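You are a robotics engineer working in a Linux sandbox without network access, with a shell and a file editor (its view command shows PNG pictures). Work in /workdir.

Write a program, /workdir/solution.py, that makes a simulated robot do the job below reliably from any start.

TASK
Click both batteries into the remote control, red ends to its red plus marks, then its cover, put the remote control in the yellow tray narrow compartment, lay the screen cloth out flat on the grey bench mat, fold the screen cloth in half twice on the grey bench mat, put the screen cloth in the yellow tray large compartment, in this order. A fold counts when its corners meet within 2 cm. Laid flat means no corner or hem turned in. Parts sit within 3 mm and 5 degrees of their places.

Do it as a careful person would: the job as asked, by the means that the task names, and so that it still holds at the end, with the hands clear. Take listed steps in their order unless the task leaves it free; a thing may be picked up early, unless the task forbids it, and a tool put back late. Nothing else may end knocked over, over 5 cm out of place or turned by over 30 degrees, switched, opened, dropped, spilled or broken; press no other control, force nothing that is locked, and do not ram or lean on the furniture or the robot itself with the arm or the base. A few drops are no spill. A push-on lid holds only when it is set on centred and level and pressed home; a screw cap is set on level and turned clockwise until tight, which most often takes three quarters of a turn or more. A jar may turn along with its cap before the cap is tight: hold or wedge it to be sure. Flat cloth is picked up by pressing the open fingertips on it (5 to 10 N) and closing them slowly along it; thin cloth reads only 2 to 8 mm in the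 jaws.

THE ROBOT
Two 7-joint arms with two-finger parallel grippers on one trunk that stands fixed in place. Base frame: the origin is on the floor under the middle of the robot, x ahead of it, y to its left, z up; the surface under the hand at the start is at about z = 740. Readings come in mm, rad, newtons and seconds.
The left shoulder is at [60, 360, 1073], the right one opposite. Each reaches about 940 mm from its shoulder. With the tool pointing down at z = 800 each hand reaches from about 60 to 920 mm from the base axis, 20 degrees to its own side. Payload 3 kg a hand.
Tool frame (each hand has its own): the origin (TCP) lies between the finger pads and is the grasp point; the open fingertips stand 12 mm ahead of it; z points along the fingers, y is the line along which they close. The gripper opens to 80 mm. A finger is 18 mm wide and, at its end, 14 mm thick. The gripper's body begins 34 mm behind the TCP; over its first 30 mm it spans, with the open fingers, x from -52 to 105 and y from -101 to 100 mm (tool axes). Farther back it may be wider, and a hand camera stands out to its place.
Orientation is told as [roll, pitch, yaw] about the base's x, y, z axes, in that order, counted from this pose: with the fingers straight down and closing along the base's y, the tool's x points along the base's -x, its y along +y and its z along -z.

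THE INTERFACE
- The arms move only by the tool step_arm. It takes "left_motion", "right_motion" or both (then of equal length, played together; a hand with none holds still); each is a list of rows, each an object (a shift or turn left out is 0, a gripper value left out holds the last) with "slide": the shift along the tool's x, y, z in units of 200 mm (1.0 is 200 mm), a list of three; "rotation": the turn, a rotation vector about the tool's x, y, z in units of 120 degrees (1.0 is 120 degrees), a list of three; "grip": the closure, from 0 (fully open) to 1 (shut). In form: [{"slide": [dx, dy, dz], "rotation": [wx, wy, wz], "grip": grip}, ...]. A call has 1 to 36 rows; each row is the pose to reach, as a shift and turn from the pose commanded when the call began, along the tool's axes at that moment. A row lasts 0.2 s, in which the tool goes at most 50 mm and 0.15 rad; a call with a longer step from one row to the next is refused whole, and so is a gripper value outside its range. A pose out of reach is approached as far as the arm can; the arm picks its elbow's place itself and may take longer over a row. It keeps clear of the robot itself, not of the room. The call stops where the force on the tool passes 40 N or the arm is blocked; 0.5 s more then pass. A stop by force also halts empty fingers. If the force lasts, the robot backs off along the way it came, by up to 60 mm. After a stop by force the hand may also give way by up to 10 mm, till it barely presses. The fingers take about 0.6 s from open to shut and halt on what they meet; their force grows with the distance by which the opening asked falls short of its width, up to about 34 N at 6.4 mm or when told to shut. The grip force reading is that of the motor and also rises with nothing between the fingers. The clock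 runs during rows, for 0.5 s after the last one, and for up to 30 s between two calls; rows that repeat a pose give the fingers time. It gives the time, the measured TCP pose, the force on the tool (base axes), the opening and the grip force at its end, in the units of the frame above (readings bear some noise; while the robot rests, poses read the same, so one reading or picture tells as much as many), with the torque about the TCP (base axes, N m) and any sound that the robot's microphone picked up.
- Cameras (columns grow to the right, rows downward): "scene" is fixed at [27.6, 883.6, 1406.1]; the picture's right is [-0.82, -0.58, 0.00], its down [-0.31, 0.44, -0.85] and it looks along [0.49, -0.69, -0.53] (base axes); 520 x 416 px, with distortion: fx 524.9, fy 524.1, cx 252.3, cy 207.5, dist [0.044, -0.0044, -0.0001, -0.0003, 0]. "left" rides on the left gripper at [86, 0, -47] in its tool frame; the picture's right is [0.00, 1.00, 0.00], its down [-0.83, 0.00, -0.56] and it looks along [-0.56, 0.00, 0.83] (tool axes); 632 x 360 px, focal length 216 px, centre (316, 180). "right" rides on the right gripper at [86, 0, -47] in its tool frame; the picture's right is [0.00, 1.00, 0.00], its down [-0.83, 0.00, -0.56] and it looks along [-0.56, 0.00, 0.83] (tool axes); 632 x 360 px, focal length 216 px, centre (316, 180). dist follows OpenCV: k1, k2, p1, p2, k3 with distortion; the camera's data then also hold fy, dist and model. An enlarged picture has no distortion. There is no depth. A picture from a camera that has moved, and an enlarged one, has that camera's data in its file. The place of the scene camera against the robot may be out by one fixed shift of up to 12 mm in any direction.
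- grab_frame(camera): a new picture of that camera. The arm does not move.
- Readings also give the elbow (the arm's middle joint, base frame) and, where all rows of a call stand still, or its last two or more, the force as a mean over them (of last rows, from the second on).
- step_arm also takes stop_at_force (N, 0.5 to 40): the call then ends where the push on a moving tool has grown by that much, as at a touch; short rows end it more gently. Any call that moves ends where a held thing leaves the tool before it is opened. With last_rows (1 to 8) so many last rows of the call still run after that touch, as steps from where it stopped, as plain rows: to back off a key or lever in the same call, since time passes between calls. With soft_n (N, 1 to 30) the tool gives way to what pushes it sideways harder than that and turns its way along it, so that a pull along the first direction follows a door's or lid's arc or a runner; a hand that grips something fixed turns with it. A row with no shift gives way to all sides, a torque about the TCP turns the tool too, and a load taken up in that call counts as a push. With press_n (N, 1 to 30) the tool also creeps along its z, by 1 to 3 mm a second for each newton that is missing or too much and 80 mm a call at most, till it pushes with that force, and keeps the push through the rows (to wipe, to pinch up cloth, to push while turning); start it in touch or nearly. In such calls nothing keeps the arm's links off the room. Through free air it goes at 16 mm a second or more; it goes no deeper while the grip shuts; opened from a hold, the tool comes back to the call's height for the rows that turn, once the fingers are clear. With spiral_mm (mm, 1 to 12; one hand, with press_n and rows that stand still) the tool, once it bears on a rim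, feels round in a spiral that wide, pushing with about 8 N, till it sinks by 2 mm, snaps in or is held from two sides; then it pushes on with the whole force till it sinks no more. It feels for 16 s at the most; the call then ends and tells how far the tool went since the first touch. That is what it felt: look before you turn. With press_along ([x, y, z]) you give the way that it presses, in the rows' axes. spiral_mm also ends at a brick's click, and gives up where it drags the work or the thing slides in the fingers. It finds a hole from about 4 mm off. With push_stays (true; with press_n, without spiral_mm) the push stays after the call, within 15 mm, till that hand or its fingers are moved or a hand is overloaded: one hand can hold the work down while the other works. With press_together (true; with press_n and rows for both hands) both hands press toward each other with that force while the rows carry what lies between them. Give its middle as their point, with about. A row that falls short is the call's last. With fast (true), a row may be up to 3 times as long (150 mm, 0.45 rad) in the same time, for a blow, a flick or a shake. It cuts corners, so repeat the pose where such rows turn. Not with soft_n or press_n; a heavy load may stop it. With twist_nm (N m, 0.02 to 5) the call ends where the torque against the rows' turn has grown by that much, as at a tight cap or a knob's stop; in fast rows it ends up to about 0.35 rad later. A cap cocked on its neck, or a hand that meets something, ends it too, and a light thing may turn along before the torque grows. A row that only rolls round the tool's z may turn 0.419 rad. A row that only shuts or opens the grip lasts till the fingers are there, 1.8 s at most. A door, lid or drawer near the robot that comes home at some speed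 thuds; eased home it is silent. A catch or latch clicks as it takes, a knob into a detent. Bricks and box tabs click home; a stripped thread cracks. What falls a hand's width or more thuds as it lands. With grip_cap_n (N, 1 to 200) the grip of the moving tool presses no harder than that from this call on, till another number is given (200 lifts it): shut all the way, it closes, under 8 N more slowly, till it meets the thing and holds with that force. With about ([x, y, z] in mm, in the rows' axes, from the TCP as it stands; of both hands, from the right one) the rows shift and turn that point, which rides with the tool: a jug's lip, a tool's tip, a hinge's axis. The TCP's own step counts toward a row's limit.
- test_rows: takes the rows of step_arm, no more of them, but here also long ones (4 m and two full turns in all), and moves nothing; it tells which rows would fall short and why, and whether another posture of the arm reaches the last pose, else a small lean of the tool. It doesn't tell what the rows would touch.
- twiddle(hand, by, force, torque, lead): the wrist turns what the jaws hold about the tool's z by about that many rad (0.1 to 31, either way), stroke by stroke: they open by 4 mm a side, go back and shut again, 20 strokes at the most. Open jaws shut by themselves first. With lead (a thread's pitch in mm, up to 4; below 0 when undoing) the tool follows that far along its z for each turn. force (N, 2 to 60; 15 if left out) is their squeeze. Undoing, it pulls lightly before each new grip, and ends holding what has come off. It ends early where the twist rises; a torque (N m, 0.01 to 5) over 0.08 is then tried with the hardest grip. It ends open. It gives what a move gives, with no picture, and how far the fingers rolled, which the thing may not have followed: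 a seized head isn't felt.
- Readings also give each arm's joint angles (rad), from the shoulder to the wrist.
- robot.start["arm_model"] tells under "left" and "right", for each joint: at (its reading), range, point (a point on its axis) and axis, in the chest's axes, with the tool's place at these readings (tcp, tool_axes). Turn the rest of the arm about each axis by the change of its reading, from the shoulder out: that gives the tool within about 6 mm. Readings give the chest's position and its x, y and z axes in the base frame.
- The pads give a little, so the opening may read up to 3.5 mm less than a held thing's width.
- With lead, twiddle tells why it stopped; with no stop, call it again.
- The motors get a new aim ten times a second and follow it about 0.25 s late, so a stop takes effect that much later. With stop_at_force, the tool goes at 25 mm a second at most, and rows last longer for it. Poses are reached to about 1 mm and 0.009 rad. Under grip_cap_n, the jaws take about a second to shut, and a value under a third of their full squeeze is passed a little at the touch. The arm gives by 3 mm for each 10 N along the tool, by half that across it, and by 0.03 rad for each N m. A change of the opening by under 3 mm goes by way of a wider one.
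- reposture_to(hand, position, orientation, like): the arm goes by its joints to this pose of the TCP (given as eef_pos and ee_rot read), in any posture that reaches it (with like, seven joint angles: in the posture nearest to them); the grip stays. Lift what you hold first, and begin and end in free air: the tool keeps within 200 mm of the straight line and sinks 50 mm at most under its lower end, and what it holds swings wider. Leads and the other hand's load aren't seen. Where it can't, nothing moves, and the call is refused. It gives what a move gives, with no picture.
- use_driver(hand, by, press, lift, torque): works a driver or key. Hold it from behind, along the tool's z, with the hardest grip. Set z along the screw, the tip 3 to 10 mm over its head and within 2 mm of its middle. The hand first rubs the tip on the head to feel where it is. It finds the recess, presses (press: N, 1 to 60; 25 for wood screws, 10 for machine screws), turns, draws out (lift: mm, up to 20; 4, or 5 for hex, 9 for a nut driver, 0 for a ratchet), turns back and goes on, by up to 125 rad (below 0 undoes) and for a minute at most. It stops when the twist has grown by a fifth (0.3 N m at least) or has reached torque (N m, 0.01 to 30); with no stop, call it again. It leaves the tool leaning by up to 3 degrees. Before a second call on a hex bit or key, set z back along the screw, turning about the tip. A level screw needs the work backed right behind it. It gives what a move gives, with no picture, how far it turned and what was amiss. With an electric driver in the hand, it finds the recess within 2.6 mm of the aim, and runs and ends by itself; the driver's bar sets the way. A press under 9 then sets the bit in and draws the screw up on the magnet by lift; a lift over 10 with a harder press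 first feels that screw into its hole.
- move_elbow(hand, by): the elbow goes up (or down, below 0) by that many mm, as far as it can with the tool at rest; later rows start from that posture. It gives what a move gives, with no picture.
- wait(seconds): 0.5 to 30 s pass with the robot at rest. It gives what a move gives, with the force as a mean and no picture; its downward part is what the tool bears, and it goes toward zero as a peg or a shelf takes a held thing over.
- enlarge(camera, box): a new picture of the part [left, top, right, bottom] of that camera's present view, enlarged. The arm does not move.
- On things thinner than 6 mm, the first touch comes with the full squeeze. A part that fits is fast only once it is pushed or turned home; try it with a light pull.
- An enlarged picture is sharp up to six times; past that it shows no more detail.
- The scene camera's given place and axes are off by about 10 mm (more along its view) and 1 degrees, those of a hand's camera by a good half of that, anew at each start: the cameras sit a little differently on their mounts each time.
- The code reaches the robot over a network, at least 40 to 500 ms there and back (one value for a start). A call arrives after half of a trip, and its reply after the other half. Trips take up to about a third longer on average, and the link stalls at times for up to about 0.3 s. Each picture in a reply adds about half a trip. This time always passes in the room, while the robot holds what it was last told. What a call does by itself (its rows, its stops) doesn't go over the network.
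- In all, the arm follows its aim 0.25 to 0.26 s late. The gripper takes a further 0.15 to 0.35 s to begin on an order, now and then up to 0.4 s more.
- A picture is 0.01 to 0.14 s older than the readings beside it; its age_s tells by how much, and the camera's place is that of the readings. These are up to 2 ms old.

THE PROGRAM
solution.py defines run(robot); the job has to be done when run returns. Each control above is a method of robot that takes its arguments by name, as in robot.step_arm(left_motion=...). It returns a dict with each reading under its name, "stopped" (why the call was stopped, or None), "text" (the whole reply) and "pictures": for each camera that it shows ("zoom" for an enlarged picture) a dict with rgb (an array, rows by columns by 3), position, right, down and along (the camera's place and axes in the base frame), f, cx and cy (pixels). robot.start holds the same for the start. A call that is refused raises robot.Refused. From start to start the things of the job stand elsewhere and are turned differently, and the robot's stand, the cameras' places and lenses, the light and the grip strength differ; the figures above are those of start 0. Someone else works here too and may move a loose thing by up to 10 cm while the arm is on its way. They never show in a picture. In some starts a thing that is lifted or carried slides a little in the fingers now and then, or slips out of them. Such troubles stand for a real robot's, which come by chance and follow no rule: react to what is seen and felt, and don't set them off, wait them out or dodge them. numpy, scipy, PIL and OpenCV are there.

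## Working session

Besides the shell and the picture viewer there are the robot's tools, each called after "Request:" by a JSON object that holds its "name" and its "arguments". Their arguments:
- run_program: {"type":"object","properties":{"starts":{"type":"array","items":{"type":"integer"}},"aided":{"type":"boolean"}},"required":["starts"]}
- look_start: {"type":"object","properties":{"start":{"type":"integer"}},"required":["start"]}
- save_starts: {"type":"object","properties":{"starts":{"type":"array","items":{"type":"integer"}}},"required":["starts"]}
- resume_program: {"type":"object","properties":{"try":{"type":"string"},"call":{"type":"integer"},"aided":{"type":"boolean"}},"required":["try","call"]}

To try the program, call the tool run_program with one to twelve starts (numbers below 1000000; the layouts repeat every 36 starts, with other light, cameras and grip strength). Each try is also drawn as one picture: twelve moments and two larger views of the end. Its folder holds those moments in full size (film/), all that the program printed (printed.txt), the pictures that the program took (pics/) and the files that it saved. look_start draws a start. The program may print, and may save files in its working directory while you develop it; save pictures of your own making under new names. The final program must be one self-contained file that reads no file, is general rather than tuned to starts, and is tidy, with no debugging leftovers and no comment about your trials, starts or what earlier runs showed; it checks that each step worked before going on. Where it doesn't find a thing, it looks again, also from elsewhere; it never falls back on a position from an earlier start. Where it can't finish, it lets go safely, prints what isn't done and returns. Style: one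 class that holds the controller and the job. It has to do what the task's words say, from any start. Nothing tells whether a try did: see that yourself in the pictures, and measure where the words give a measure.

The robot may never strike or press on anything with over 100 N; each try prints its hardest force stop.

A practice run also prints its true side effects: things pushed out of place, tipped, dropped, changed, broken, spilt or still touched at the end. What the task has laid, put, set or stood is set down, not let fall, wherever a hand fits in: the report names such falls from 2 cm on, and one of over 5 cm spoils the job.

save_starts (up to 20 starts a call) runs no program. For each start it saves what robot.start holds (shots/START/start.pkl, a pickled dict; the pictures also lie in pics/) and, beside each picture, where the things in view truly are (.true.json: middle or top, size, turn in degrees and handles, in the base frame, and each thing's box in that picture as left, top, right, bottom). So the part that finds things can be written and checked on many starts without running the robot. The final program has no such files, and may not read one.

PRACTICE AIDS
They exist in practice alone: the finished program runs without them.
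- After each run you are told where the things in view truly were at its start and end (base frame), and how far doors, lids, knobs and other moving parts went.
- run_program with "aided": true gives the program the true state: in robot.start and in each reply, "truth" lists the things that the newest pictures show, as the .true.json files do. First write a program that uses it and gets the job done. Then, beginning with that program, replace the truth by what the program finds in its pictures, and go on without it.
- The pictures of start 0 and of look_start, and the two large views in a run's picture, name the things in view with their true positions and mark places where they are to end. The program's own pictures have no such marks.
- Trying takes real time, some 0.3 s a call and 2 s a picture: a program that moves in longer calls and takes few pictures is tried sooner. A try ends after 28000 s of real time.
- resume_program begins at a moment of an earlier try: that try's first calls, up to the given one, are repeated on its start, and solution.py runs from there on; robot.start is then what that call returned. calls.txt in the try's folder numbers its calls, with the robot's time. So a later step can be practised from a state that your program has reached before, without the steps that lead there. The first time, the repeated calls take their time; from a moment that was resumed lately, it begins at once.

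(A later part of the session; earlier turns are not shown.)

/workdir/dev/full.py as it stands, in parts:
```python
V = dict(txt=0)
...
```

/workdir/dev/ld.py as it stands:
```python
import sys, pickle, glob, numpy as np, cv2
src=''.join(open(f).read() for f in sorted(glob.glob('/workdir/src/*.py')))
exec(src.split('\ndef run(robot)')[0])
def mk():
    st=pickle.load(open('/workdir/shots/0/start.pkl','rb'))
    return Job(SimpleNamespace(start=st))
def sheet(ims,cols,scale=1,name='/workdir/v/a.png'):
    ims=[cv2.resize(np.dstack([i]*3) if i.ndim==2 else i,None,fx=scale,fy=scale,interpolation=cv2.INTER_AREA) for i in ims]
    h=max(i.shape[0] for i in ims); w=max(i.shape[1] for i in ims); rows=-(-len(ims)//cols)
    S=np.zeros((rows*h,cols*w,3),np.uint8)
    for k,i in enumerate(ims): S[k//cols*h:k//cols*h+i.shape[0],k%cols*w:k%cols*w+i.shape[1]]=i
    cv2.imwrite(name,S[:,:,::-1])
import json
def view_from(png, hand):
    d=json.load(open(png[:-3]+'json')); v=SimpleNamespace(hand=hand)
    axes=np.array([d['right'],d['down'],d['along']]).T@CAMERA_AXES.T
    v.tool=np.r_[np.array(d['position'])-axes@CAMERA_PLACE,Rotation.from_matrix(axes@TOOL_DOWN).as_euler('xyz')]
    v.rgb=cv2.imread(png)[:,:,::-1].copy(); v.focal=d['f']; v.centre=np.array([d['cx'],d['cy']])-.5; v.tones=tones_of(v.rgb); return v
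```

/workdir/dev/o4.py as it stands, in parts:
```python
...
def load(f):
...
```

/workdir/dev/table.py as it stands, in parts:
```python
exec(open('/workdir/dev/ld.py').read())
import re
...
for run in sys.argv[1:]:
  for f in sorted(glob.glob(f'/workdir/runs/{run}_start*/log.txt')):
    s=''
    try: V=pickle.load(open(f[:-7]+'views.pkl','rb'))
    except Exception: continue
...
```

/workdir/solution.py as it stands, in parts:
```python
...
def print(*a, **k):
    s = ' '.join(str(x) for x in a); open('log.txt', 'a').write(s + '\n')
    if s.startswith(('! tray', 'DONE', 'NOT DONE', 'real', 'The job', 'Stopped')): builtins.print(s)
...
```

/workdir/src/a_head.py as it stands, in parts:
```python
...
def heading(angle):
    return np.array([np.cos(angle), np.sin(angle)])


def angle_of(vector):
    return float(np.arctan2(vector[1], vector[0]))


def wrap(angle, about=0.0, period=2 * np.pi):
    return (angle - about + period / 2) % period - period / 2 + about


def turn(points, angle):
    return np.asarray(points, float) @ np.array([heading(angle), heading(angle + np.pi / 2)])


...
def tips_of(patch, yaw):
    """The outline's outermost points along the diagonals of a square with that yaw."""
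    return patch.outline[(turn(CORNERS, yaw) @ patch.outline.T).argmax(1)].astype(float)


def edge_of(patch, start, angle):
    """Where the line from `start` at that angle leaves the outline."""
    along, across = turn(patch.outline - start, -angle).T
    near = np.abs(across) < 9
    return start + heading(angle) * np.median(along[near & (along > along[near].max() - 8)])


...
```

```bash
cd /workdir && cat > /tmp/r.py <<'E'
exec(open('/workdir/dev/ld.py').read())
import re
rows=[]
for run,b0 in (('065',None),('066',None),('067',8.5),('068',8),('069',6.5),('071',6.5),('072',8.5)):
  for f in sorted(glob.glob(f'/workdir/runs/{run}_start*/log.txt')):
    try: V=pickle.load(open(f[:-7]+'views.pkl','rb'))
    except Exception: continue
    txt=open(f).read()
    if 'q' not in V or 'strip' not in V: continue
    b=b0
    if b is None:
        m=re.search(r"'(?:spine|bias2|bias)': ([\d.]+)",txt)
        if not m: print(run, txt[:100]); continue
        b=float(m.group(1))
    n=sum(k.startswith('strip') for k in V)
    s,K,_=V['strip']; q,Q,_=V['q']
    if K is None or n>1: continue
    tips=tips_of(s,wrap(s.yaw,0,np.pi)); yaw=angle_of(tips[1]-tips[3]); al,ac=heading(yaw),heading(yaw+np.pi/2)
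    sm=(tips[0]+tips[2])/2; hm=(tips[1]+tips[3])/2
    d=turn((Q[1]+Q[2]-Q[0]-Q[3])/2,-yaw)
    f1=[(sm-K.mean(0))@al,(hm-K.mean(0))@al,(tips[0]-tips[2])@al]
    for ins in (15,35):
        p=sm-ins*ac; e=[edge_of(s,p,yaw+k) for k in (0,np.pi)]; f1.append(((e[0]+e[1])/2-sm)@al)
    f1.append(np.degrees(wrap(angle_of(tips[0]-tips[2])-yaw)))
    after=txt[txt.find('! strip'):]
    m=re.search(r'shut ([\d.]+)/(\d+) ([\d.]+)/',after); op=[float(m.group(i)) for i in (1,2,3)] if m else [0,0,0]
    L=re.search(r'overhang l (-?\d+)',after) or re.search(r' L (-?\d+)',after); R=re.search(r'overhang (?:r )?(-?\d+)',after)
    rows.append([int(f.split('start')[1][:4]),b,*d,*f1,*op,float(L.group(1)) if L else np.nan,float(R.group(1)) if R else np.nan,*s.centre,np.degrees(yaw)])
A=np.array(rows); np.save('/tmp/A.npy',A)
names='n b x y sm hm len m15 m35 ang opL gf opR L R cx cy yaw'.split()
print(' '.join('%5s'%n for n in names))
for r in A[np.argsort(A[:,3])]: print(' '.join('%5.0f'%v if i not in (1,4,5,7,8,9,10,12) else '%5.1f'%v for i,v in enumerate(r)))
y=A[:,3]; X=np.c_[np.ones(len(A)),A[:,1]]; c=np.linalg.lstsq(X,y,rcond=None)[0]; res=y-X@c; print(c,res.std())
for i in range(4,len(names)):
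    ok=np.isfinite(A[:,i]); print(names[i], '%.2f'%np.corrcoef(A[ok,i],res[ok])[0,1], end='; ')
E
python3 /tmp/r.py
```

```text
    n     b     x     y    sm    hm   len   m15   m35   ang   opL    gf   opR     L     R    cx    cy   yaw
 4499   8.5   -24   -20   5.3   0.3   321   1.1   1.0  -0.3   3.2    29   2.1   nan   nan   511    72     4
 3696   2.0    14   -13   2.3  -2.9   321   1.5   0.6  -0.0   2.1    31   2.3   nan   nan   486    91     9
 3811   2.0     8   -12   7.1  -1.8   321  -0.3  -1.1  -0.8   2.0    18   2.5   nan   nan   471   -12    21
 5345   6.5     8    -8   5.6   0.0   321   1.2   0.7  -0.4   1.8    26   2.5   -14   -13   488   172   -16
 5981   6.5     2    -8   6.0  -1.5   326  -0.6  -0.8  -0.7   9.3    20   2.3    -5    -7   482    92   -22
 5918   6.5     6    -6   7.6   0.7   325   0.7   0.1  -0.8   3.4     9   3.0   -23   -14   491    48     9
 5579   6.5     7    -5   5.4  -0.2   321   1.1   0.4  -0.2   2.3     4   2.3   -11   -10   510    70     4
 3655  10.0   -24    -4   7.0   1.4   323   0.2  -0.1  -0.3   2.1    17   2.7   nan   nan   485    79    14
 5461   6.5     1    -3   5.5   0.0   322   1.6   1.2  -0.9   6.6    29   2.2   -18    -8   486    98     9
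 4578   8.5     9    -3   7.3   0.2   325   1.1   0.2  -1.0   1.6    29   2.1   nan   nan   463   135   -11
 6060   6.5     9    -2   6.7   0.1   325   1.0   1.0  -0.7   9.7    20   2.4   -13    -9   496   112    11
 5539   6.5     5    -1   5.6  -2.7   322   0.1  -0.4  -0.7   7.6    17   2.5   -19    -5   473   -19    20
 4619   8.5    15    -1   6.1  -0.2   324   0.8   0.4  -0.2   3.1    36   2.3   nan   nan   498   102     5
 3580   2.0    -2    -0   4.5  -0.8   318   1.4   1.1  -0.1   2.3     6   2.1   nan   nan   491   123   -11
 6418   8.5    -6     1   5.5  -2.1   321   0.1  -0.1  -0.0   3.1    27   2.3   -13   -22   509   116    10
 3858  10.0    -6     2   6.1  -0.2   321   0.9   0.8  -0.8   2.5     5   2.6   nan   nan   472   134   -13
 3459   2.0    15     3   4.6  -0.7   323   0.9   0.6  -0.1   1.9    37   2.1   nan   nan   512   104     4
 3733   6.0    13     3   7.1  -1.7   322  -0.1  -0.7  -1.2   3.2    23   2.2   nan   nan   490    99    10
 3498   6.0    10     4   5.8   0.0   322   0.2  -0.0  -0.2   3.6    17   2.4   nan   nan   470   131   -16
 3851   6.0    -7     5   4.0  -0.6   324   2.0   1.6  -0.4   9.4    26   2.6   nan   nan   513    87     5
 4539   8.5    15     6   4.5  -1.4   321   0.9   0.9  -0.5   2.8    35   1.8   nan   nan   509   102     3
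 4506   8.5     6     6   3.7  -0.7   318   1.6   0.9   0.2   3.0    31   2.6   nan   nan   467   135   -16
 3617   6.0     8     7   5.0  -1.4   323   1.0   0.1  -0.1   3.0    35   2.2   nan   nan   496   170   -15
 5941   6.5     7     7   5.7  -0.2   322   1.3   0.7  -0.4   7.5    19   2.7   -27    -5   510   113     9
 4381   8.5    17     7   4.6  -2.2   320   0.8   0.1  -0.8   2.9    29   2.2   nan   nan   491    99    10
 4459   8.5     7     7   7.3  -1.5   320   0.3  -0.5  -0.6   3.3    24   3.0   nan   nan   473   -18    21
 4660   8.5     9     8   2.9  -2.8   322   0.6   0.2  -0.2   3.3    30   2.5   nan   nan   489   121   -11
 5868   6.5     7     9   3.9  -3.7   321   0.7  -0.3   0.1   3.0    27   2.5   -23   -11   502   108    12
 5308   6.5     6     9   6.3   0.9   320   0.6   0.3  -0.1   3.1    30   2.5   -10   -14   493   124   -11
 5267   6.5     0     9   6.6   0.5   324   0.6   0.5  -0.5   7.2    28   2.2   -34   -14   486    98     1
 6212   8.5     5    10   5.1  -0.9   322   1.6   0.4  -0.8   3.2    31   2.6   -15   -10   495   117    18
 5383   6.5     8    11   5.5  -0.9   325   1.4   0.9  -0.3   3.2    30   2.4   -18   -13   477    75    13
 6537   8.5     8    11   5.0  -2.3   321   0.5  -0.3  -0.7   3.2    27   2.5   -16   -13   489   108     4
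 6575   8.5     7    11   4.9  -0.8   321   1.1   0.6  -0.3   3.1    24   2.3   -26   -12   487    41    -8
 3771  10.0    -7    11   9.0   0.9   325   0.1  -0.5  -1.0   1.8    16   2.5   nan   nan   511    90     3
 3539  10.0     8    12   6.6   0.3   324   1.0   0.8  -0.7   2.0    16   2.3   nan   nan   485    97     2
 5586   6.5     5    14   7.3   0.7   324  -0.1  -0.3  -0.4   7.1    21   2.0   -31   -15   471   128   -15
 5499   6.5     4    15   5.4  -1.3   322  -0.1  -0.8  -0.5   7.2    28   2.4   -30   -10   511    92     4
 4697   8.5     4    17   4.2  -0.3   321   1.9   1.7  -0.5   6.0    32   2.0   nan   nan   491   174   -14
 4344   8.5     6    19   5.8   0.9   318   1.2   0.6  -0.0   7.4    30   2.4   nan   nan   489    94     9
 6266   8.5    12    20   6.8  -0.6   320   1.0   0.5  -0.6   2.8    36   2.1   -19   -13   494    64    11
 6457   8.5     1    21   6.5   0.3   324   1.3   0.9  -0.4   3.9    24   2.5   -27   -23   512   156     8
 4419   8.5     5    22   6.3  -0.4   325   0.5  -0.2  -0.8   3.4    32   2.1   nan   nan   512    94     4
 6304   8.5     3    22   5.0  -1.6   322   0.8   0.4  -0.5   3.5    27   2.6   -30   -21   500    95     6
 6616   8.5     3    23   5.6  -1.8   323  -0.1  -0.2  -0.6   9.3    24   2.5   -39   -10   525   196    -2
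 6381   8.5     3    23   6.6  -0.7   325   0.1   0.1  -0.9   4.0    17   2.8   -30   -18   536    82     1
 5187   6.5    14    23   6.4  -0.8   325   1.0   0.5  -0.9   6.5    28   2.0   -14   -17   516   106     4
 4735   8.5     6    24   6.3  -0.8   323   0.7   0.1  -0.9   7.6    29   2.3   nan   nan   477    81    15
 5226   6.5     6    26   7.0   1.5   320   1.0   0.8  -0.4   3.3    28   2.1   -29   -21   466   134   -15
 5424   6.5    22    35   6.7   1.8   319   0.9   0.8  -0.1   7.4    26   2.3   -38   -17   481    82     9
[-6.27416669  1.90811073] 10.75083231594288
sm 0.09; hm 0.12; len -0.05; m15 0.01; m35 0.06; ang 0.02; opL 0.29; gf 0.24; opR -0.14; L -0.67; R -0.50; cx 0.16; cy 0.18; yaw 0.01; 
```

```bash
cd /workdir; wc -l src/*.py; cat src/a_head.py; cat src/f_job.py
```

```text
  179 src/a_head.py
  215 src/b_motion.py
  194 src/c_see.py
  374 src/d_remote.py
  265 src/e_cloth.py
   31 src/f_job.py
 1258 total
"""Fits batteries and cover to a remote control, folds a screen cloth, and puts both in the tray.

Lengths are in mm and angles in rad. A pose is [x, y, z, roll, pitch, yaw] in the base frame.
"""
from itertools import product
from types import SimpleNamespace

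import cv2
import numpy as np
from scipy.ndimage import map_coordinates
from scipy.optimize import least_squares
from scipy.spatial.transform import Rotation

HANDS = ("left", "right")
SHOULDER = {"left": np.array([60.0, 360.0, 1073.0]), "right": np.array([60.0, -360.0, 1073.0])}
YAW_MIDDLE = {"left": -0.785, "right": 0.785}  # middle of the wrist's range, from the arm's heading
YAW_SPAN = 2.86
TOOL_DOWN = np.diag([-1.0, 1.0, -1.0])
CAMERA_PLACE = np.array([85.6, 0.0, -47.0])
CAMERA_AXES = np.array([[0.0, 1.0, 0.0], [-0.8277, 0.0, -0.5612], [-0.5612, 0.0, 0.8277]]).T
CAMERA_SIZE = np.array([632, 360])
CAMERA_FOCAL = 215.9
NADIR = 0.596  # the pitch at which a hand's camera looks straight down
TIP = 12.0  # from the grasp point to the fingertips
GIVE = 0.3  # mm for each newton along the tool
TABLE = 740.0
CLEAR = 830.0  # a height of the grasp point from which the fingers clear everything on the mat
PARK = {"left": np.array([400.0, 600.0, 1020.0, 0, 0, 0]), "right": np.array([400.0, -600.0, 1020.0, 0, 0, 0])}
PARK_JOINTS = [-0.6, -0.3, 0.0, 2.45, 0.0, 1.0, -0.6]
REACH = (260.0, 785.0)  # from the shoulder, with the fingers down

COLOURS = {"red": (-20, 12, 0.35), "orange": (13, 33, 0.45), "yellow": (36, 56, 0.45), "blue": (218, 255, 0.3)}
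MAT_SIZE = np.array([448.0, 899.0])
BOARD_SIZE = np.array([210.0, 156.0])
BOARD_TOP = TABLE + 8
REMOTE_SIZE = np.array([175.0, 46.0, 27.0])
LABEL_SIZE = np.array([50.0, 22.0])
LABEL_PLACE = np.array([39.5, 0.0])
PLUS_PLACES = np.array([[-6.2, 10.1], [-6.2, -7.7]])
BAY = np.array([-51.2, 0.2])
SLOTS = BAY + np.array([[0.4, 8.8], [0.4, -8.8]])
SEATED = 16.0  # height of a seated battery's axis over the remote's underside
COVER_SIZE = np.array([63.4, 44.4, 18.0])
BATTERY_SIZE = np.array([49.5, 13.3])
BATTERY_RADIUS = 7.0
RED_FROM = 8.3  # from a battery's middle to where its red end begins
TRAY_SIZE = np.array([310.0, 215.0])
TRAY_RIM = TABLE + 25
TRAY_FLOOR = TABLE + 4
NARROW, DIVIDER, LARGE = 109.0, 65.0, -44.0  # along the tray, from its middle
CLOTH_SIDE = 320.0
CLOTH_ROOM = 12.0  # wanted all round the flat cloth
CLOTH_TOUCH = TABLE + TIP + 2  # height of the grasp point with the fingertips on the cloth
CORNERS = np.array([[1, 1], [1, -1], [-1, 1], [-1, -1]])  # far left, far right, near left, near right


def heading(angle):
    return np.array([np.cos(angle), np.sin(angle)])


def angle_of(vector):
    return float(np.arctan2(vector[1], vector[0]))


def wrap(angle, about=0.0, period=2 * np.pi):
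    return (angle - about + period / 2) % period - period / 2 + about


def turn(points, angle):
    return np.asarray(points, float) @ np.array([heading(angle), heading(angle + np.pi / 2)])


def pose(xy, z, yaw=0.0, pitch=0.0, roll=0.0):
    return np.array([xy[0], xy[1], z, roll, pitch, yaw], float)


def axes_of(tool):
    return Rotation.from_euler("xyz", tool[3:]).as_matrix() @ TOOL_DOWN


def raised(tool, by):
    return tool + [0, 0, by, 0, 0, 0]


def grid(half_x, half_y, step):
    return np.dstack(np.meshgrid(np.arange(-half_x, half_x + step / 2, step), np.arange(-half_y, half_y + step / 2, step)))


def tones_of(rgb):
    """Hue in degrees, saturation, brightness and redness, with the picture's greys made neutral."""
    some = rgb[::4, ::4].reshape(-1, 3) + 1.0
    greys = some[(some.min(1) > 0.7 * some.max(1)) & (some.max(1) > 80) & (some.max(1) < 240)]
    white = np.median(greys / greys.mean(1, keepdims=True), 0) if len(greys) > 200 else 1.0
    balanced = np.float32(rgb / (128 * white))
    hue, saturation, brightness = cv2.split(cv2.cvtColor(balanced, cv2.COLOR_RGB2HSV))
    hue = wrap(hue, 150, 360)
    redness = np.maximum(balanced[..., 0] - balanced[..., 1:].max(-1) - 0.05, 0) * (hue < 16)
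    return SimpleNamespace(hue=hue, saturation=saturation, brightness=brightness, redness=redness)


def coloured(view, colour):
    low, high, least = COLOURS[colour]
    tones = view.tones
    return (tones.hue > low) & (tones.hue < high) & (tones.saturation > least) & (tones.brightness > 0.15)


def rim_of(size, step):
    """Points round a rectangle, and the outward way at each."""
    points, normals = [], []
    for quarter in range(4):
        out, along = np.roll(size, quarter) / 2
        spread = np.linspace(-0.96 * along, 0.96 * along, int(2 * along / step) + 1)
        points += list(turn(np.c_[np.full_like(spread, out), spread], quarter * np.pi / 2))
        normals += [heading(quarter * np.pi / 2)] * len(spread)
    return np.array(points), np.array(normals)


def box(centre, yaw, z, size=None):
    return SimpleNamespace(centre=np.array(centre, float)[..., :2], yaw=yaw, z=z, size=size)


def gap_to(thing, points):
    """How far the points lie outside the thing's rectangle; below zero inside it."""
    over = np.abs(turn(points - thing.centre, -thing.yaw)) - thing.size / 2
    return np.linalg.norm(np.maximum(over, 0), axis=-1) + np.minimum(over.max(-1), 0)


def corners_of(thing):
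    return thing.centre + turn(CORNERS * thing.size / 2, thing.yaw)


def gap_between(thing, other):
    """How far two rectangles are apart at the least; the first may have many centres."""
    gaps = []
    for angle in (thing.yaw, thing.yaw + np.pi / 2, other.yaw, other.yaw + np.pi / 2):
        spans = [np.abs(heading(angle - each.yaw)) @ each.size / 2 for each in (thing, other)]
        gaps.append(np.abs((thing.centre - other.centre) @ heading(angle)) - sum(spans))
    return np.max(gaps, 0)


def margin_within(thing, other):
    """How far a rectangle, which may have many centres, lies inside another."""
    span = np.abs(turn(CORNERS * thing.size / 2, thing.yaw - other.yaw)).max(0)
    return (other.size / 2 - span - np.abs(turn(thing.centre - other.centre, -other.yaw))).min(-1)


def tips_of(patch, yaw):
    """The outline's outermost points along the diagonals of a square with that yaw."""
    return patch.outline[(turn(CORNERS, yaw) @ patch.outline.T).argmax(1)].astype(float)


def edge_of(patch, start, angle):
    """Where the line from `start` at that angle leaves the outline."""
    along, across = turn(patch.outline - start, -angle).T
    near = np.abs(across) < 9
    return start + heading(angle) * np.median(along[near & (along > along[near].max() - 8)])


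def box_round(outline):
    """The rectangle whose sides fit the outline best; its yaw is that of its length."""
    centre, size, degrees = cv2.minAreaRect(np.float32(outline))
    half = np.array(sorted(size, reverse=True)) / 2
    yaw = np.radians(degrees) + np.pi / 2 * (size[0] < size[1])
    for limit in (0.25, 0.12, 0.06):
        local = turn(outline - centre, -yaw)
        side = (np.abs(local) - half).argmax(1)
        out, along = np.take_along_axis(local, np.c_[side, 1 - side], 1).T
        near = (np.abs(np.abs(out) - half[side]) < 0.5 + limit * half[1]) & (np.abs(along) < 0.9 * half[1 - side])
        terms = np.c_[side == 0, side == 1, np.sign(out) * (side == 0), np.sign(out) * (side == 1), along * (2 * side - 1)]
        gaps = out - np.sign(out) * half[side]
        change = np.linalg.solve(terms[near].T @ terms[near] + 1e-3 * np.eye(5), terms[near].T @ gaps[near])
        centre, half, yaw = centre + turn(change[:2], yaw), half + change[2:4], yaw + change[4]
    return SimpleNamespace(centre=centre, size=2 * half, yaw=yaw, outline=outline, area=cv2.contourArea(np.float32(outline)))


class Unfinished(Exception):
    """A step of the job could not be done."""



    # ---- the job ----

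    def withdraw(self):
        """Sets down whatever a hand still holds, and takes both hands clear."""
        for hand in HANDS:
            if self.reading[hand + "_grip_force"] > 10 and self.opening(hand) > 1.2:
                self.move({hand: np.r_[self.aim[hand][:2], CLOTH_TOUCH + 6, self.aim[hand][3:]]}, step=5, stop_at_force=5)
                self.let_go(hand, min(self.opening(hand) + 14, 80))
        self.park(HANDS)

    def work(self):
        steps = [(self.survey, "finding the things"),
                 (self.fit_batteries, "clicking in the batteries"),
                 (self.fit_cover, "clicking on the cover"),
                 (self.stow_remote, "putting the remote control in the tray"),
                 (self.fold_cloth, "laying out and folding the cloth"),
                 (self.stow_cloth, "putting the cloth in the tray"),
                 (self.restore_board, "leaving the board at its place")]
        try:
            while steps:
                steps[0][0]()
                steps.pop(0)
            print("The job is done.")
        except (Unfinished, self.robot.Refused) as trouble:
            print(f"Stopped: {trouble}. Not done: {'; '.join(name for _, name in steps)}.")
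        self.withdraw()


def run(robot):
    Job(robot).work()
```

```bash
cd /workdir; cat src/d_remote.py
```

```text
    # ---- getting ready ----

    def calibrate(self, hand, target):
        """Finds how the hand's camera sits on its mount, from five views of a thing that shows detail."""
        facing = self.arm_heading(hand, target)
        for swing in (0.9, 0.6):
            views = []
            for yaw, pitch, distance, shift in ((0, NADIR, 260, (0, 0)), (swing, NADIR, 200, (0, 60)), (0, 0.15, 190, (0, 0)),
                                                (-swing, NADIR, 200, (0, -60)), (0, NADIR, 190, (60, 0))):
                middle = target + np.r_[turn(shift, facing + yaw), 0]
                self.travel({hand: self.viewpoint(middle, distance, facing + yaw, pitch)})
                views.append(self.picture(hand, target, 95))
            lens = self.fit_lens(views)
            if lens is not None:
                self.lens[hand] = lens
                return

    def survey(self):
        """Finds all the things of the job roughly, and calibrates both cameras on them."""
        for x, shift in ((520, 0), (600, 30), (540, -110), (430, 110)):
            targets = {"left": np.array([x, 280 + shift, TABLE]), "right": np.array([x, -200 + shift, TABLE])}
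            self.travel({hand: self.viewpoint(target, 370, 0) for hand, target in targets.items()})
            left, right = self.picture("left"), self.picture("right")
            near = self.picture("right", targets["right"], 210)
            self.mat = self.find_mat([left, right])
            self.tray = self.find_tray(left) or self.spot(left, "yellow", TRAY_RIM)
            self.cloth = self.mat and (self.find_cloth(left) or self.find_cloth(right))
            self.battery = next(iter(self.find_batteries(near)), None)
            self.board = self.battery and self.find_board(near, self.battery)
            if self.mat and self.tray and self.cloth and self.board:
                break
        else:
            raise Unfinished("the things of the job are not all to be found")
        self.calibrate("left", np.r_[self.cloth.centre, TABLE + 15])
        self.see_tray()
        self.calibrate("right", np.r_[self.board.centre, TABLE + 15])
        self.mat = self.find_mat([left, right]) or self.mat
        self.board = self.find_board(near, self.board) or self.board
        somewhere = box(self.board.centre, self.board.yaw, BOARD_TOP, np.zeros(2))
        self.remote = self.find_remote(near) or self.find_remote_on_edge(near) or somewhere
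        self.cover = self.find_cover(near) or somewhere

    def free_place(self, size, near, yaws, hands):
        """A place on the mat, close to `near` and within the hands' reach, with room for a thing of that size."""
        places = (self.mat.centre + grid(220, 440, 10)).reshape(-1, 2)
        reach = np.array([min(self.reach_margin(hand, place) for hand in hands) for place in places])
        things, scores = (self.board, self.tray, self.cloth, self.remote, self.cover), []
        for yaw in yaws:
            points = places[:, None] + turn(rim_of(size, 20)[0], yaw)
            room = np.min([gap_to(thing, points) for thing in things]
                          + [30 - gap_to(self.mat, points)], 0).min(1)
            scores.append(np.minimum(np.minimum(room, reach), 20) - 0.02 * np.linalg.norm(places - near, axis=1))
        best = np.unravel_index(np.argmax(scores), np.shape(scores))
        return box(places[best[1]], yaws[best[0]], TABLE)

    # ---- handling rigid things ----

    def ways_to_carry(self, thing, goal):
        """Each hand's ways to take the thing to the goal, as (margin in mm, hand, half turn of the grip), best first."""
        ways = [(min(self.reach_margin(hand, [thing.centre, goal.centre]), 30 + 5 * (hand == "right"),
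                     *(200 * self.wrist_margin(hand, end.centre, end.yaw + flip) - 20 for end in (thing, goal))), hand, flip)
                for hand in HANDS for flip in (0, np.pi)]
        return sorted(ways, reverse=True)

    def tool_at(self, hand, thing, z, flip=0.0):
        return pose(thing.centre, z, self.wrist_yaw(hand, thing.centre, thing.yaw + flip))

    def grasp(self, hand, tool, width):
        """Closes the jaws at the pose. Tells whether they hold something of that width; if not, they let go."""
        if not self.travel({hand: raised(tool, 30)}, opening=width + 14, height=805):
            return False
        self.move({hand: tool}, step=10, stop_at_force=8)
        if np.abs(self.aim[hand] - tool)[:3].max() < 4:
            self.jaws([hand], [0, 0])
            if self.holds(hand, width):
                return True
        self.let_go(hand, width + 14)
        self.missed = tool[:2]
        return False

    def holds(self, hand, width):
        return -4 < self.opening(hand) - width < 2.5

    def carry(self, hand, tool, height, width):
        """Takes what the hand holds slowly to over the pose, at that height. Tells whether it is still held."""
        over = np.r_[tool[:2], height, tool[3:]]
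        reached = self.move({hand: [np.r_[self.aim[hand][:2], height, self.aim[hand][3:]], over]}, step=16)
        return reached and self.holds(hand, width)

    def lower(self, hand, tool, start, beyond, force=5):
        """Lowers what the hand holds until it touches, and gives how far over the pose that was."""
        self.move({hand: raised(tool, start)}, step=10, stop_at_force=12)
        self.move({hand: raised(tool, -beyond)}, step=2.5, stop_at_force=force)
        return self.measured(hand)[2] - tool[2]

    def let_go(self, hand, opening):
        self.jaws([hand], [opening] * 2)
        self.move({hand: raised(self.aim[hand], 30)}, step=15)

    def set_down(self, hand, tool, height, width):
        if self.carry(hand, tool, height, width) or self.holds(hand, width):
            self.lower(hand, np.r_[self.aim[hand][:2], tool[2], self.aim[hand][3:]], 12, 14)
        self.let_go(hand, width + 6)

    def free_up(self, thing, size, height):
        """Takes a thing, beside which a finger has no room, by another grip at that height to a free place."""
        floor = BOARD_TOP if gap_to(self.board, thing.centre) < 0 else TABLE
        for shift, crosswise in (((0, 4), 1), ((0, -4), 1), ((0.4 * size[0], 0), 0), ((-0.4 * size[0], 0), 0)):
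            grip = box(thing.centre + turn(shift, thing.yaw), thing.yaw + crosswise * np.pi / 2, floor)
            goal = self.free_place(np.full(2, 90.0), thing.centre, [grip.yaw], [self.hand_to_touch(thing.centre)])
            _, hand, flip = self.ways_to_carry(grip, goal)[0]
            if self.grasp(hand, self.tool_at(hand, grip, floor + height, flip), size[1 - crosswise]):
                self.set_down(hand, self.tool_at(hand, goal, TABLE + height, flip), BOARD_TOP + 36 + height, size[1 - crosswise])
                thing.centre = goal.centre
                return

    def true_up(self, view, tool):
        """The pose, corrected for how far the hand stands off its aim as its camera's data tell."""
        return tool - np.r_[(view.tool - self.aim[view.hand])[:2], 0, 0, 0, 0]

    def press(self, xy, top, yaw, force):
        """Presses a part down with the shut fingertips, and gives how far over `top` it then stands."""
        hand = self.hand_to_touch(xy)
        tool = pose(xy, top + TIP, self.wrist_yaw(hand, xy, yaw, np.pi))
        if not self.travel({hand: raised(tool, 18)}, opening=0, height=805):
            return np.inf
        self.move({hand: raised(tool, -0.35 * force)}, step=2.5, stop_at_force=force)
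        over = self.measured(hand)[2] - tool[2]
        self.move({hand: raised(self.aim[hand], 25)})
        return over

    # ---- the remote control ----

    def see_remote(self):
        """Looks at the back of the remote control, after laying it on its keys if it stands on edge."""
        for _ in range(4):
            remote = self.seek("remote", lambda view: self.find_remote(view) or self.find_remote_on_edge(view), reach=72)
            if remote.z < remote.floor + REMOTE_SIZE[1]:
                return remote
            self.tip_over(remote)
        raise Unfinished("the remote control does not lie down on its keys")

    def tip_over(self, remote):
        """Leans the standing remote control away from the side with the plus marks, and lets it down onto its keys."""
        hand, reds = self.hand_to_touch(remote.centre), []
        yaw = self.wrist_yaw(hand, remote.centre, remote.yaw, np.pi)
        left = heading(yaw + np.pi / 2)
        for side in (1, -1):
            face = np.r_[remote.centre + side * left * REMOTE_SIZE[2] / 2, remote.floor + REMOTE_SIZE[1] / 2]
            self.travel({hand: self.viewpoint(face + np.r_[110 * side * left, 0], 200, yaw)})
            view, line = self.picture(hand, face, 50), face[:2] + np.outer(np.arange(-16, 17), heading(yaw))
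            reds.append(np.nansum([self.sample(view, view.tones.redness, line, face[2] + up) for up in range(-16, 17)]))
        keys = 1 if reds[0] < reds[1] else -1
        grip = pose(remote.centre, remote.z - 4, yaw)
        if self.grasp(hand, grip, REMOTE_SIZE[2]):
            leaning = pose(remote.centre - 9 * keys * left, remote.z - 4, yaw, roll=-0.63 * keys)
            self.move({hand: [raised(grip, 12), raised(leaning, 12)]}, step=6)
            self.lower(hand, leaning, 12, 8, force=3)
            self.jaws([hand], np.linspace(32, 70, 6))
            self.move({hand: self.aim[hand] - np.r_[45 * axes_of(leaning)[:, 2], 0, 0, 0]}, step=6)

    def on_remote(self, local):
        return box(self.remote.centre + turn(local, self.remote.yaw), self.remote.yaw, self.remote.floor)

    def slot_of(self, battery):
        """The slot in which the battery lies with its red end to the plus mark, if any."""
        for index, slot in enumerate(SLOTS):
            offset = turn(battery.centre - self.on_remote(slot).centre, -self.remote.yaw)
            if (np.abs(offset) < [4.5, 2.5]).all() and abs(wrap(battery.yaw - self.remote.yaw)) < 0.12:
                return index
        return None

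    def sits_well(self, view, depth, flip):
        """Whether the red end of the held battery still begins where it should between the fingers."""
        spots = [[-np.cos(flip) * (RED_FROM + shift), aside, depth - BATTERY_RADIUS]
                 for shift in (6, -6) for aside in (-3, 0, 3)]
        reds = [self.sample(view, coloured(view, "red"), [spot[:2]], spot[2])[0]
                for spot in view.tool[:3] + spots @ axes_of(view.tool).T]
        return max(reds[:3]) > 0.5 > max(reds[3:])

    def insert_battery(self, slot, tilt):
        """Lays a loose battery in the slot, with the hand tilted away from the other slot by that angle."""
        battery = self.seek("battery", self.find_loose_battery)
        goal = self.on_remote(slot)
        width, depth = 2 * BATTERY_RADIUS, 8.5 if tilt else 7.5
        if np.linalg.norm(battery.centre - self.missed) < 4:
            return self.free_up(battery, BATTERY_SIZE + 0.7, BATTERY_RADIUS + depth)
        height = max(goal.z + REMOTE_SIZE[2], battery.z) + depth + 13
        margin, hand, flip = self.ways_to_carry(battery, goal)[0]
        direct = margin > -15
        if not direct:
            hands = [max(HANDS, key=lambda hand: self.reach_margin(hand, end.centre)) for end in (battery, goal)]
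            goal = self.free_place(np.array([60.0, 60.0]), battery.centre, [goal.yaw + np.pi / 2], hands)
            margin, hand, flip = self.ways_to_carry(battery, goal)[0]
        grip = self.tool_at(hand, battery, battery.z + depth, flip)
        if not self.grasp(hand, grip, width):
            return
        if not direct:
            self.battery = goal
            return self.set_down(hand, self.tool_at(hand, goal, goal.z + BATTERY_RADIUS + depth, flip), height, width)
        tool = self.tool_at(hand, goal, goal.z + SEATED + 4.5, flip)
        tool[3] = -tilt * np.sign(slot[1]) * np.cos(flip)
        tool[:3] -= axes_of(tool)[:, 2] * depth
        if self.carry(hand, tool, height, width):
            view = self.picture(hand)
            if self.sits_well(view, depth, flip) and -2.5 < self.lower(hand, self.true_up(view, tool), 12, 5) < 9:
                return self.let_go(hand, width + 6)
        self.set_down(hand, grip, height, width)

    def uncover_bay(self):
        """Where a wrinkle of the cloth lies over the bay, lifts it back."""
        for _ in range(4):
            remote = self.see_remote()
            around = (self.on_remote(BAY).centre + turn(grid(25, 26, 2), remote.yaw)).reshape(-1, 2)
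            covered = self.sample(remote.view, coloured(remote.view, "orange"), around, remote.z) > 0.5
            if covered.mean() < 0.05:
                return
            way = wrap(remote.yaw, angle_of(self.cloth.centre - around.mean(0)), np.pi / 2)
            place = around[covered].mean(0) + 32 * heading(way)
            hand = self.hand_to_touch(place)
            tool = pose(place, remote.z - 8, self.wrist_yaw(hand, place, way, np.pi))
            self.travel({hand: raised(tool, 45)}, opening=60)
            self.move({hand: tool}, step=10, stop_at_force=6)
            self.jaws([hand], [0, 0])
            self.move({hand: [tool + np.r_[shift * heading(way), lift, 0, 0, 0] for shift, lift in ((0, 25), (45, 25), (45, 8))]},
                      step=10)
            self.let_go(hand, 60)

    def fit_batteries(self):
        self.uncover_bay()
        pressed = set()
        for _ in range(16):
            remote = self.see_remote()
            filled = {self.slot_of(battery) for battery in self.find_batteries(remote.view, remote.floor + SEATED)} - {None}
            pressed &= filled
            if len(pressed) == len(SLOTS):
                return
            if filled - pressed:
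                index = min(filled - pressed)
                top = remote.floor + SEATED + BATTERY_RADIUS
                if self.press(self.on_remote(SLOTS[index]).centre, top, remote.yaw, 20) < 1.2:
                    pressed.add(index)
            else:
                outward = [np.linalg.norm(self.on_remote(slot * [1, 11]).centre - self.cloth.centre) for slot in SLOTS]
                index = min({0, 1} - filled, key=outward.__getitem__)
                self.insert_battery(SLOTS[index], 0.35 * len(filled))
        raise Unfinished("the batteries do not click in")

    def feel_on(self, hand, tool):
        """Shifts the held cover bit by bit toward the wall that it stands on, till it sinks. Gives how far over it ends."""
        for step in np.linspace(0.8, 0.4, 12):
            self.jaws([hand], [0] * 4, press_n=7)
            over = self.measured(hand)[2] - tool[2]
            if over < 6 or not self.holds(hand, COVER_SIZE[1]):
                break
            moment = self.reading[hand + "_moment"]
            way = angle_of([-moment[1], moment[0]]) if over < 14 else self.remote.yaw + np.pi
            lifted = raised(self.aim[hand], 4)
            self.move({hand: [lifted] + [lifted + np.r_[step * heading(way), 0, 0, 0, 0]] * 2})
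        return over

    def lay_cover(self):
        """Lays the cover on the bay. Tells whether it has sunk into its place."""
        remote, cover = self.see_remote(), self.seek("cover", self.find_cover)
        if np.linalg.norm(cover.centre - self.missed) < 4:
            self.free_up(cover, COVER_SIZE[:2], COVER_SIZE[2] - 1)
            return False
        goal, width = self.on_remote(BAY), COVER_SIZE[1]
        cover.yaw = wrap(cover.yaw, goal.yaw, np.pi)
        _, hand, flip = self.ways_to_carry(cover, goal)[0]
        grip, tool = self.tool_at(hand, cover, cover.z - 1, flip), self.tool_at(hand, goal, remote.z - 1, flip)
        if not self.grasp(hand, grip, width):
            return False
        if self.carry(hand, tool, tool[2] + 25, width):
            over = self.lower(hand, self.true_up(self.picture(hand), tool), 23, 6, force=6)
            if -3 < (self.feel_on(hand, tool) if over > 7 else over) < 7:
                self.let_go(hand, width + 12)
                return True
        self.set_down(hand, grip, tool[2] + 25, width)
        return False

    def fit_cover(self):
        if any(self.lay_cover() for _ in range(8)):
            for force in (25, 32):
                remote = self.see_remote()
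                if abs(self.press(self.on_remote(BAY).centre, remote.z, remote.yaw, force)) < 1.8:
                    return
        raise Unfinished("the cover does not click on")

    def see_tray(self):
        return self.seek("tray", self.find_tray, distance=400, reach=170)

    def in_tray(self, along):
        return box(self.tray.centre + along * heading(self.tray.yaw), self.tray.yaw + np.pi / 2, TRAY_FLOOR)

    def move_remote(self, goal):
        """Sets the remote control down at the goal, either way round, or as far on the way as one hand can."""
        remote, width = self.remote, REMOTE_SIZE[1]
        goals = [box(goal.centre, goal.yaw + end, goal.z) for end in (0, np.pi)]
        (margin, hand, flip), goal = max(((self.ways_to_carry(remote, goal)[0], goal) for goal in goals), key=lambda way: way[0][0])
        if margin < -15:
            goal = self.free_place(REMOTE_SIZE[:2] + [0, 50], goal.centre, [0, np.pi / 4, np.pi / 2, -np.pi / 4], HANDS)
            goals = [box(goal.centre, goal.yaw + end, goal.z) for end in (0, np.pi)]
            (margin, hand, flip), goal = max(((self.ways_to_carry(remote, goal)[0], goal) for goal in goals), key=lambda way: way[0][0])
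        rise = REMOTE_SIZE[2] - 3
        if self.grasp(hand, self.tool_at(hand, remote, remote.floor + rise, flip), width):
            self.set_down(hand, self.tool_at(hand, goal, goal.z + rise, flip), TABLE + 48 + rise, width)
            self.remote = box(self.aim[hand], goal.yaw, goal.z + REMOTE_SIZE[2], REMOTE_SIZE[:2])

    def stow_remote(self):
        for _ in range(8):
            self.see_tray()
            remote, goal = self.see_remote(), self.in_tray(NARROW)
            offset = turn(remote.centre - goal.centre, -goal.yaw)
            if (np.abs(offset) < 20).all() and abs(wrap(remote.yaw - goal.yaw, 0, np.pi)) < 0.2 and remote.floor < TRAY_FLOOR + 6:
                return
            self.move_remote(goal)
        raise Unfinished("the remote control does not go into the tray")

    # ---- the board ----

    def see_board(self):
        return self.seek("board", lambda view: self.find_board(view, self.board), distance=330, reach=140)

    @staticmethod
    def pusher(board, way, distance):
        """Where the fingers begin and end a push of the board at that angle."""
        back = np.abs(heading(way - board.yaw)) @ board.size / 2 + 9
        return board.centre + np.outer([-back - 12, distance - back], heading(way))

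    def push_board(self, way, distance):
        """Slides the board along, with the open fingers behind one of its edges."""
        places = self.pusher(self.board, way, distance)
        hand = self.hand_to_touch(places)
        yaw = self.wrist_yaw(hand, places[0], way, np.pi)
        start, end = (pose(place, TABLE + TIP + 3.5, yaw, -0.2 * np.cos(yaw - way)) for place in places)
        self.travel({hand: raised(start, 40)}, opening=70)
        self.move({hand: start}, step=10, stop_at_force=8)
        self.move({hand: end}, step=8, stop_at_force=20)
        shift = max(0, distance - np.linalg.norm(self.aim[hand][:2] - end[:2])) * heading(way)
        self.board = box(self.board.centre + shift, self.board.yaw, BOARD_TOP, BOARD_SIZE)
        self.move({hand: self.aim[hand] + np.r_[-8 * heading(way), 20, 0, 0, 0]}, step=10)

    def make_room(self):
        """Slides the empty board aside if the flat cloth needs its place. Gives the cloth's site."""
        def merit(push):
            way, distance = push
            moved = box(board.centre + distance * heading(way), board.yaw, BOARD_TOP, BOARD_SIZE)
            there, back = self.pusher(board, way, distance), self.pusher(moved, way + np.pi, distance)
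            margins = [self.reach_margin(self.hand_to_touch(places), places) for places in (there, back)]
            margins += [35 - gap_to(self.mat, back[0]), -50 - gap_to(self.mat, moved.centre)]
            return min(self.cloth_site(moved)[0], CLOTH_ROOM) + 0.3 * min(*margins, 0) - 0.04 * distance

        for attempt in range(3):
            board = self.see_board()
            room, site = self.cloth_site(board)
            if room > CLOTH_ROOM - 4 - 3 * attempt or attempt == 2:
                return site
            self.board_home = self.board_home or board
            away = angle_of(board.centre - site.centre)
            ways = [wrap(board.yaw + quarter, away, np.pi) for quarter in (0, np.pi / 2)]
            self.push_board(*max(product(ways, range(15, 180, 10)), key=merit))

    def restore_board(self):
        home = self.board_home
        for attempt in range(8 if home else 0):
            offset = home.centre - self.see_board().centre
            if np.linalg.norm(offset) < 12 + 4 * attempt:
                return
            way = wrap(home.yaw, angle_of(offset), np.pi / 2)
            self.push_board(way, offset @ heading(way))
        if home:
            raise Unfinished("the board does not slide back")
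```

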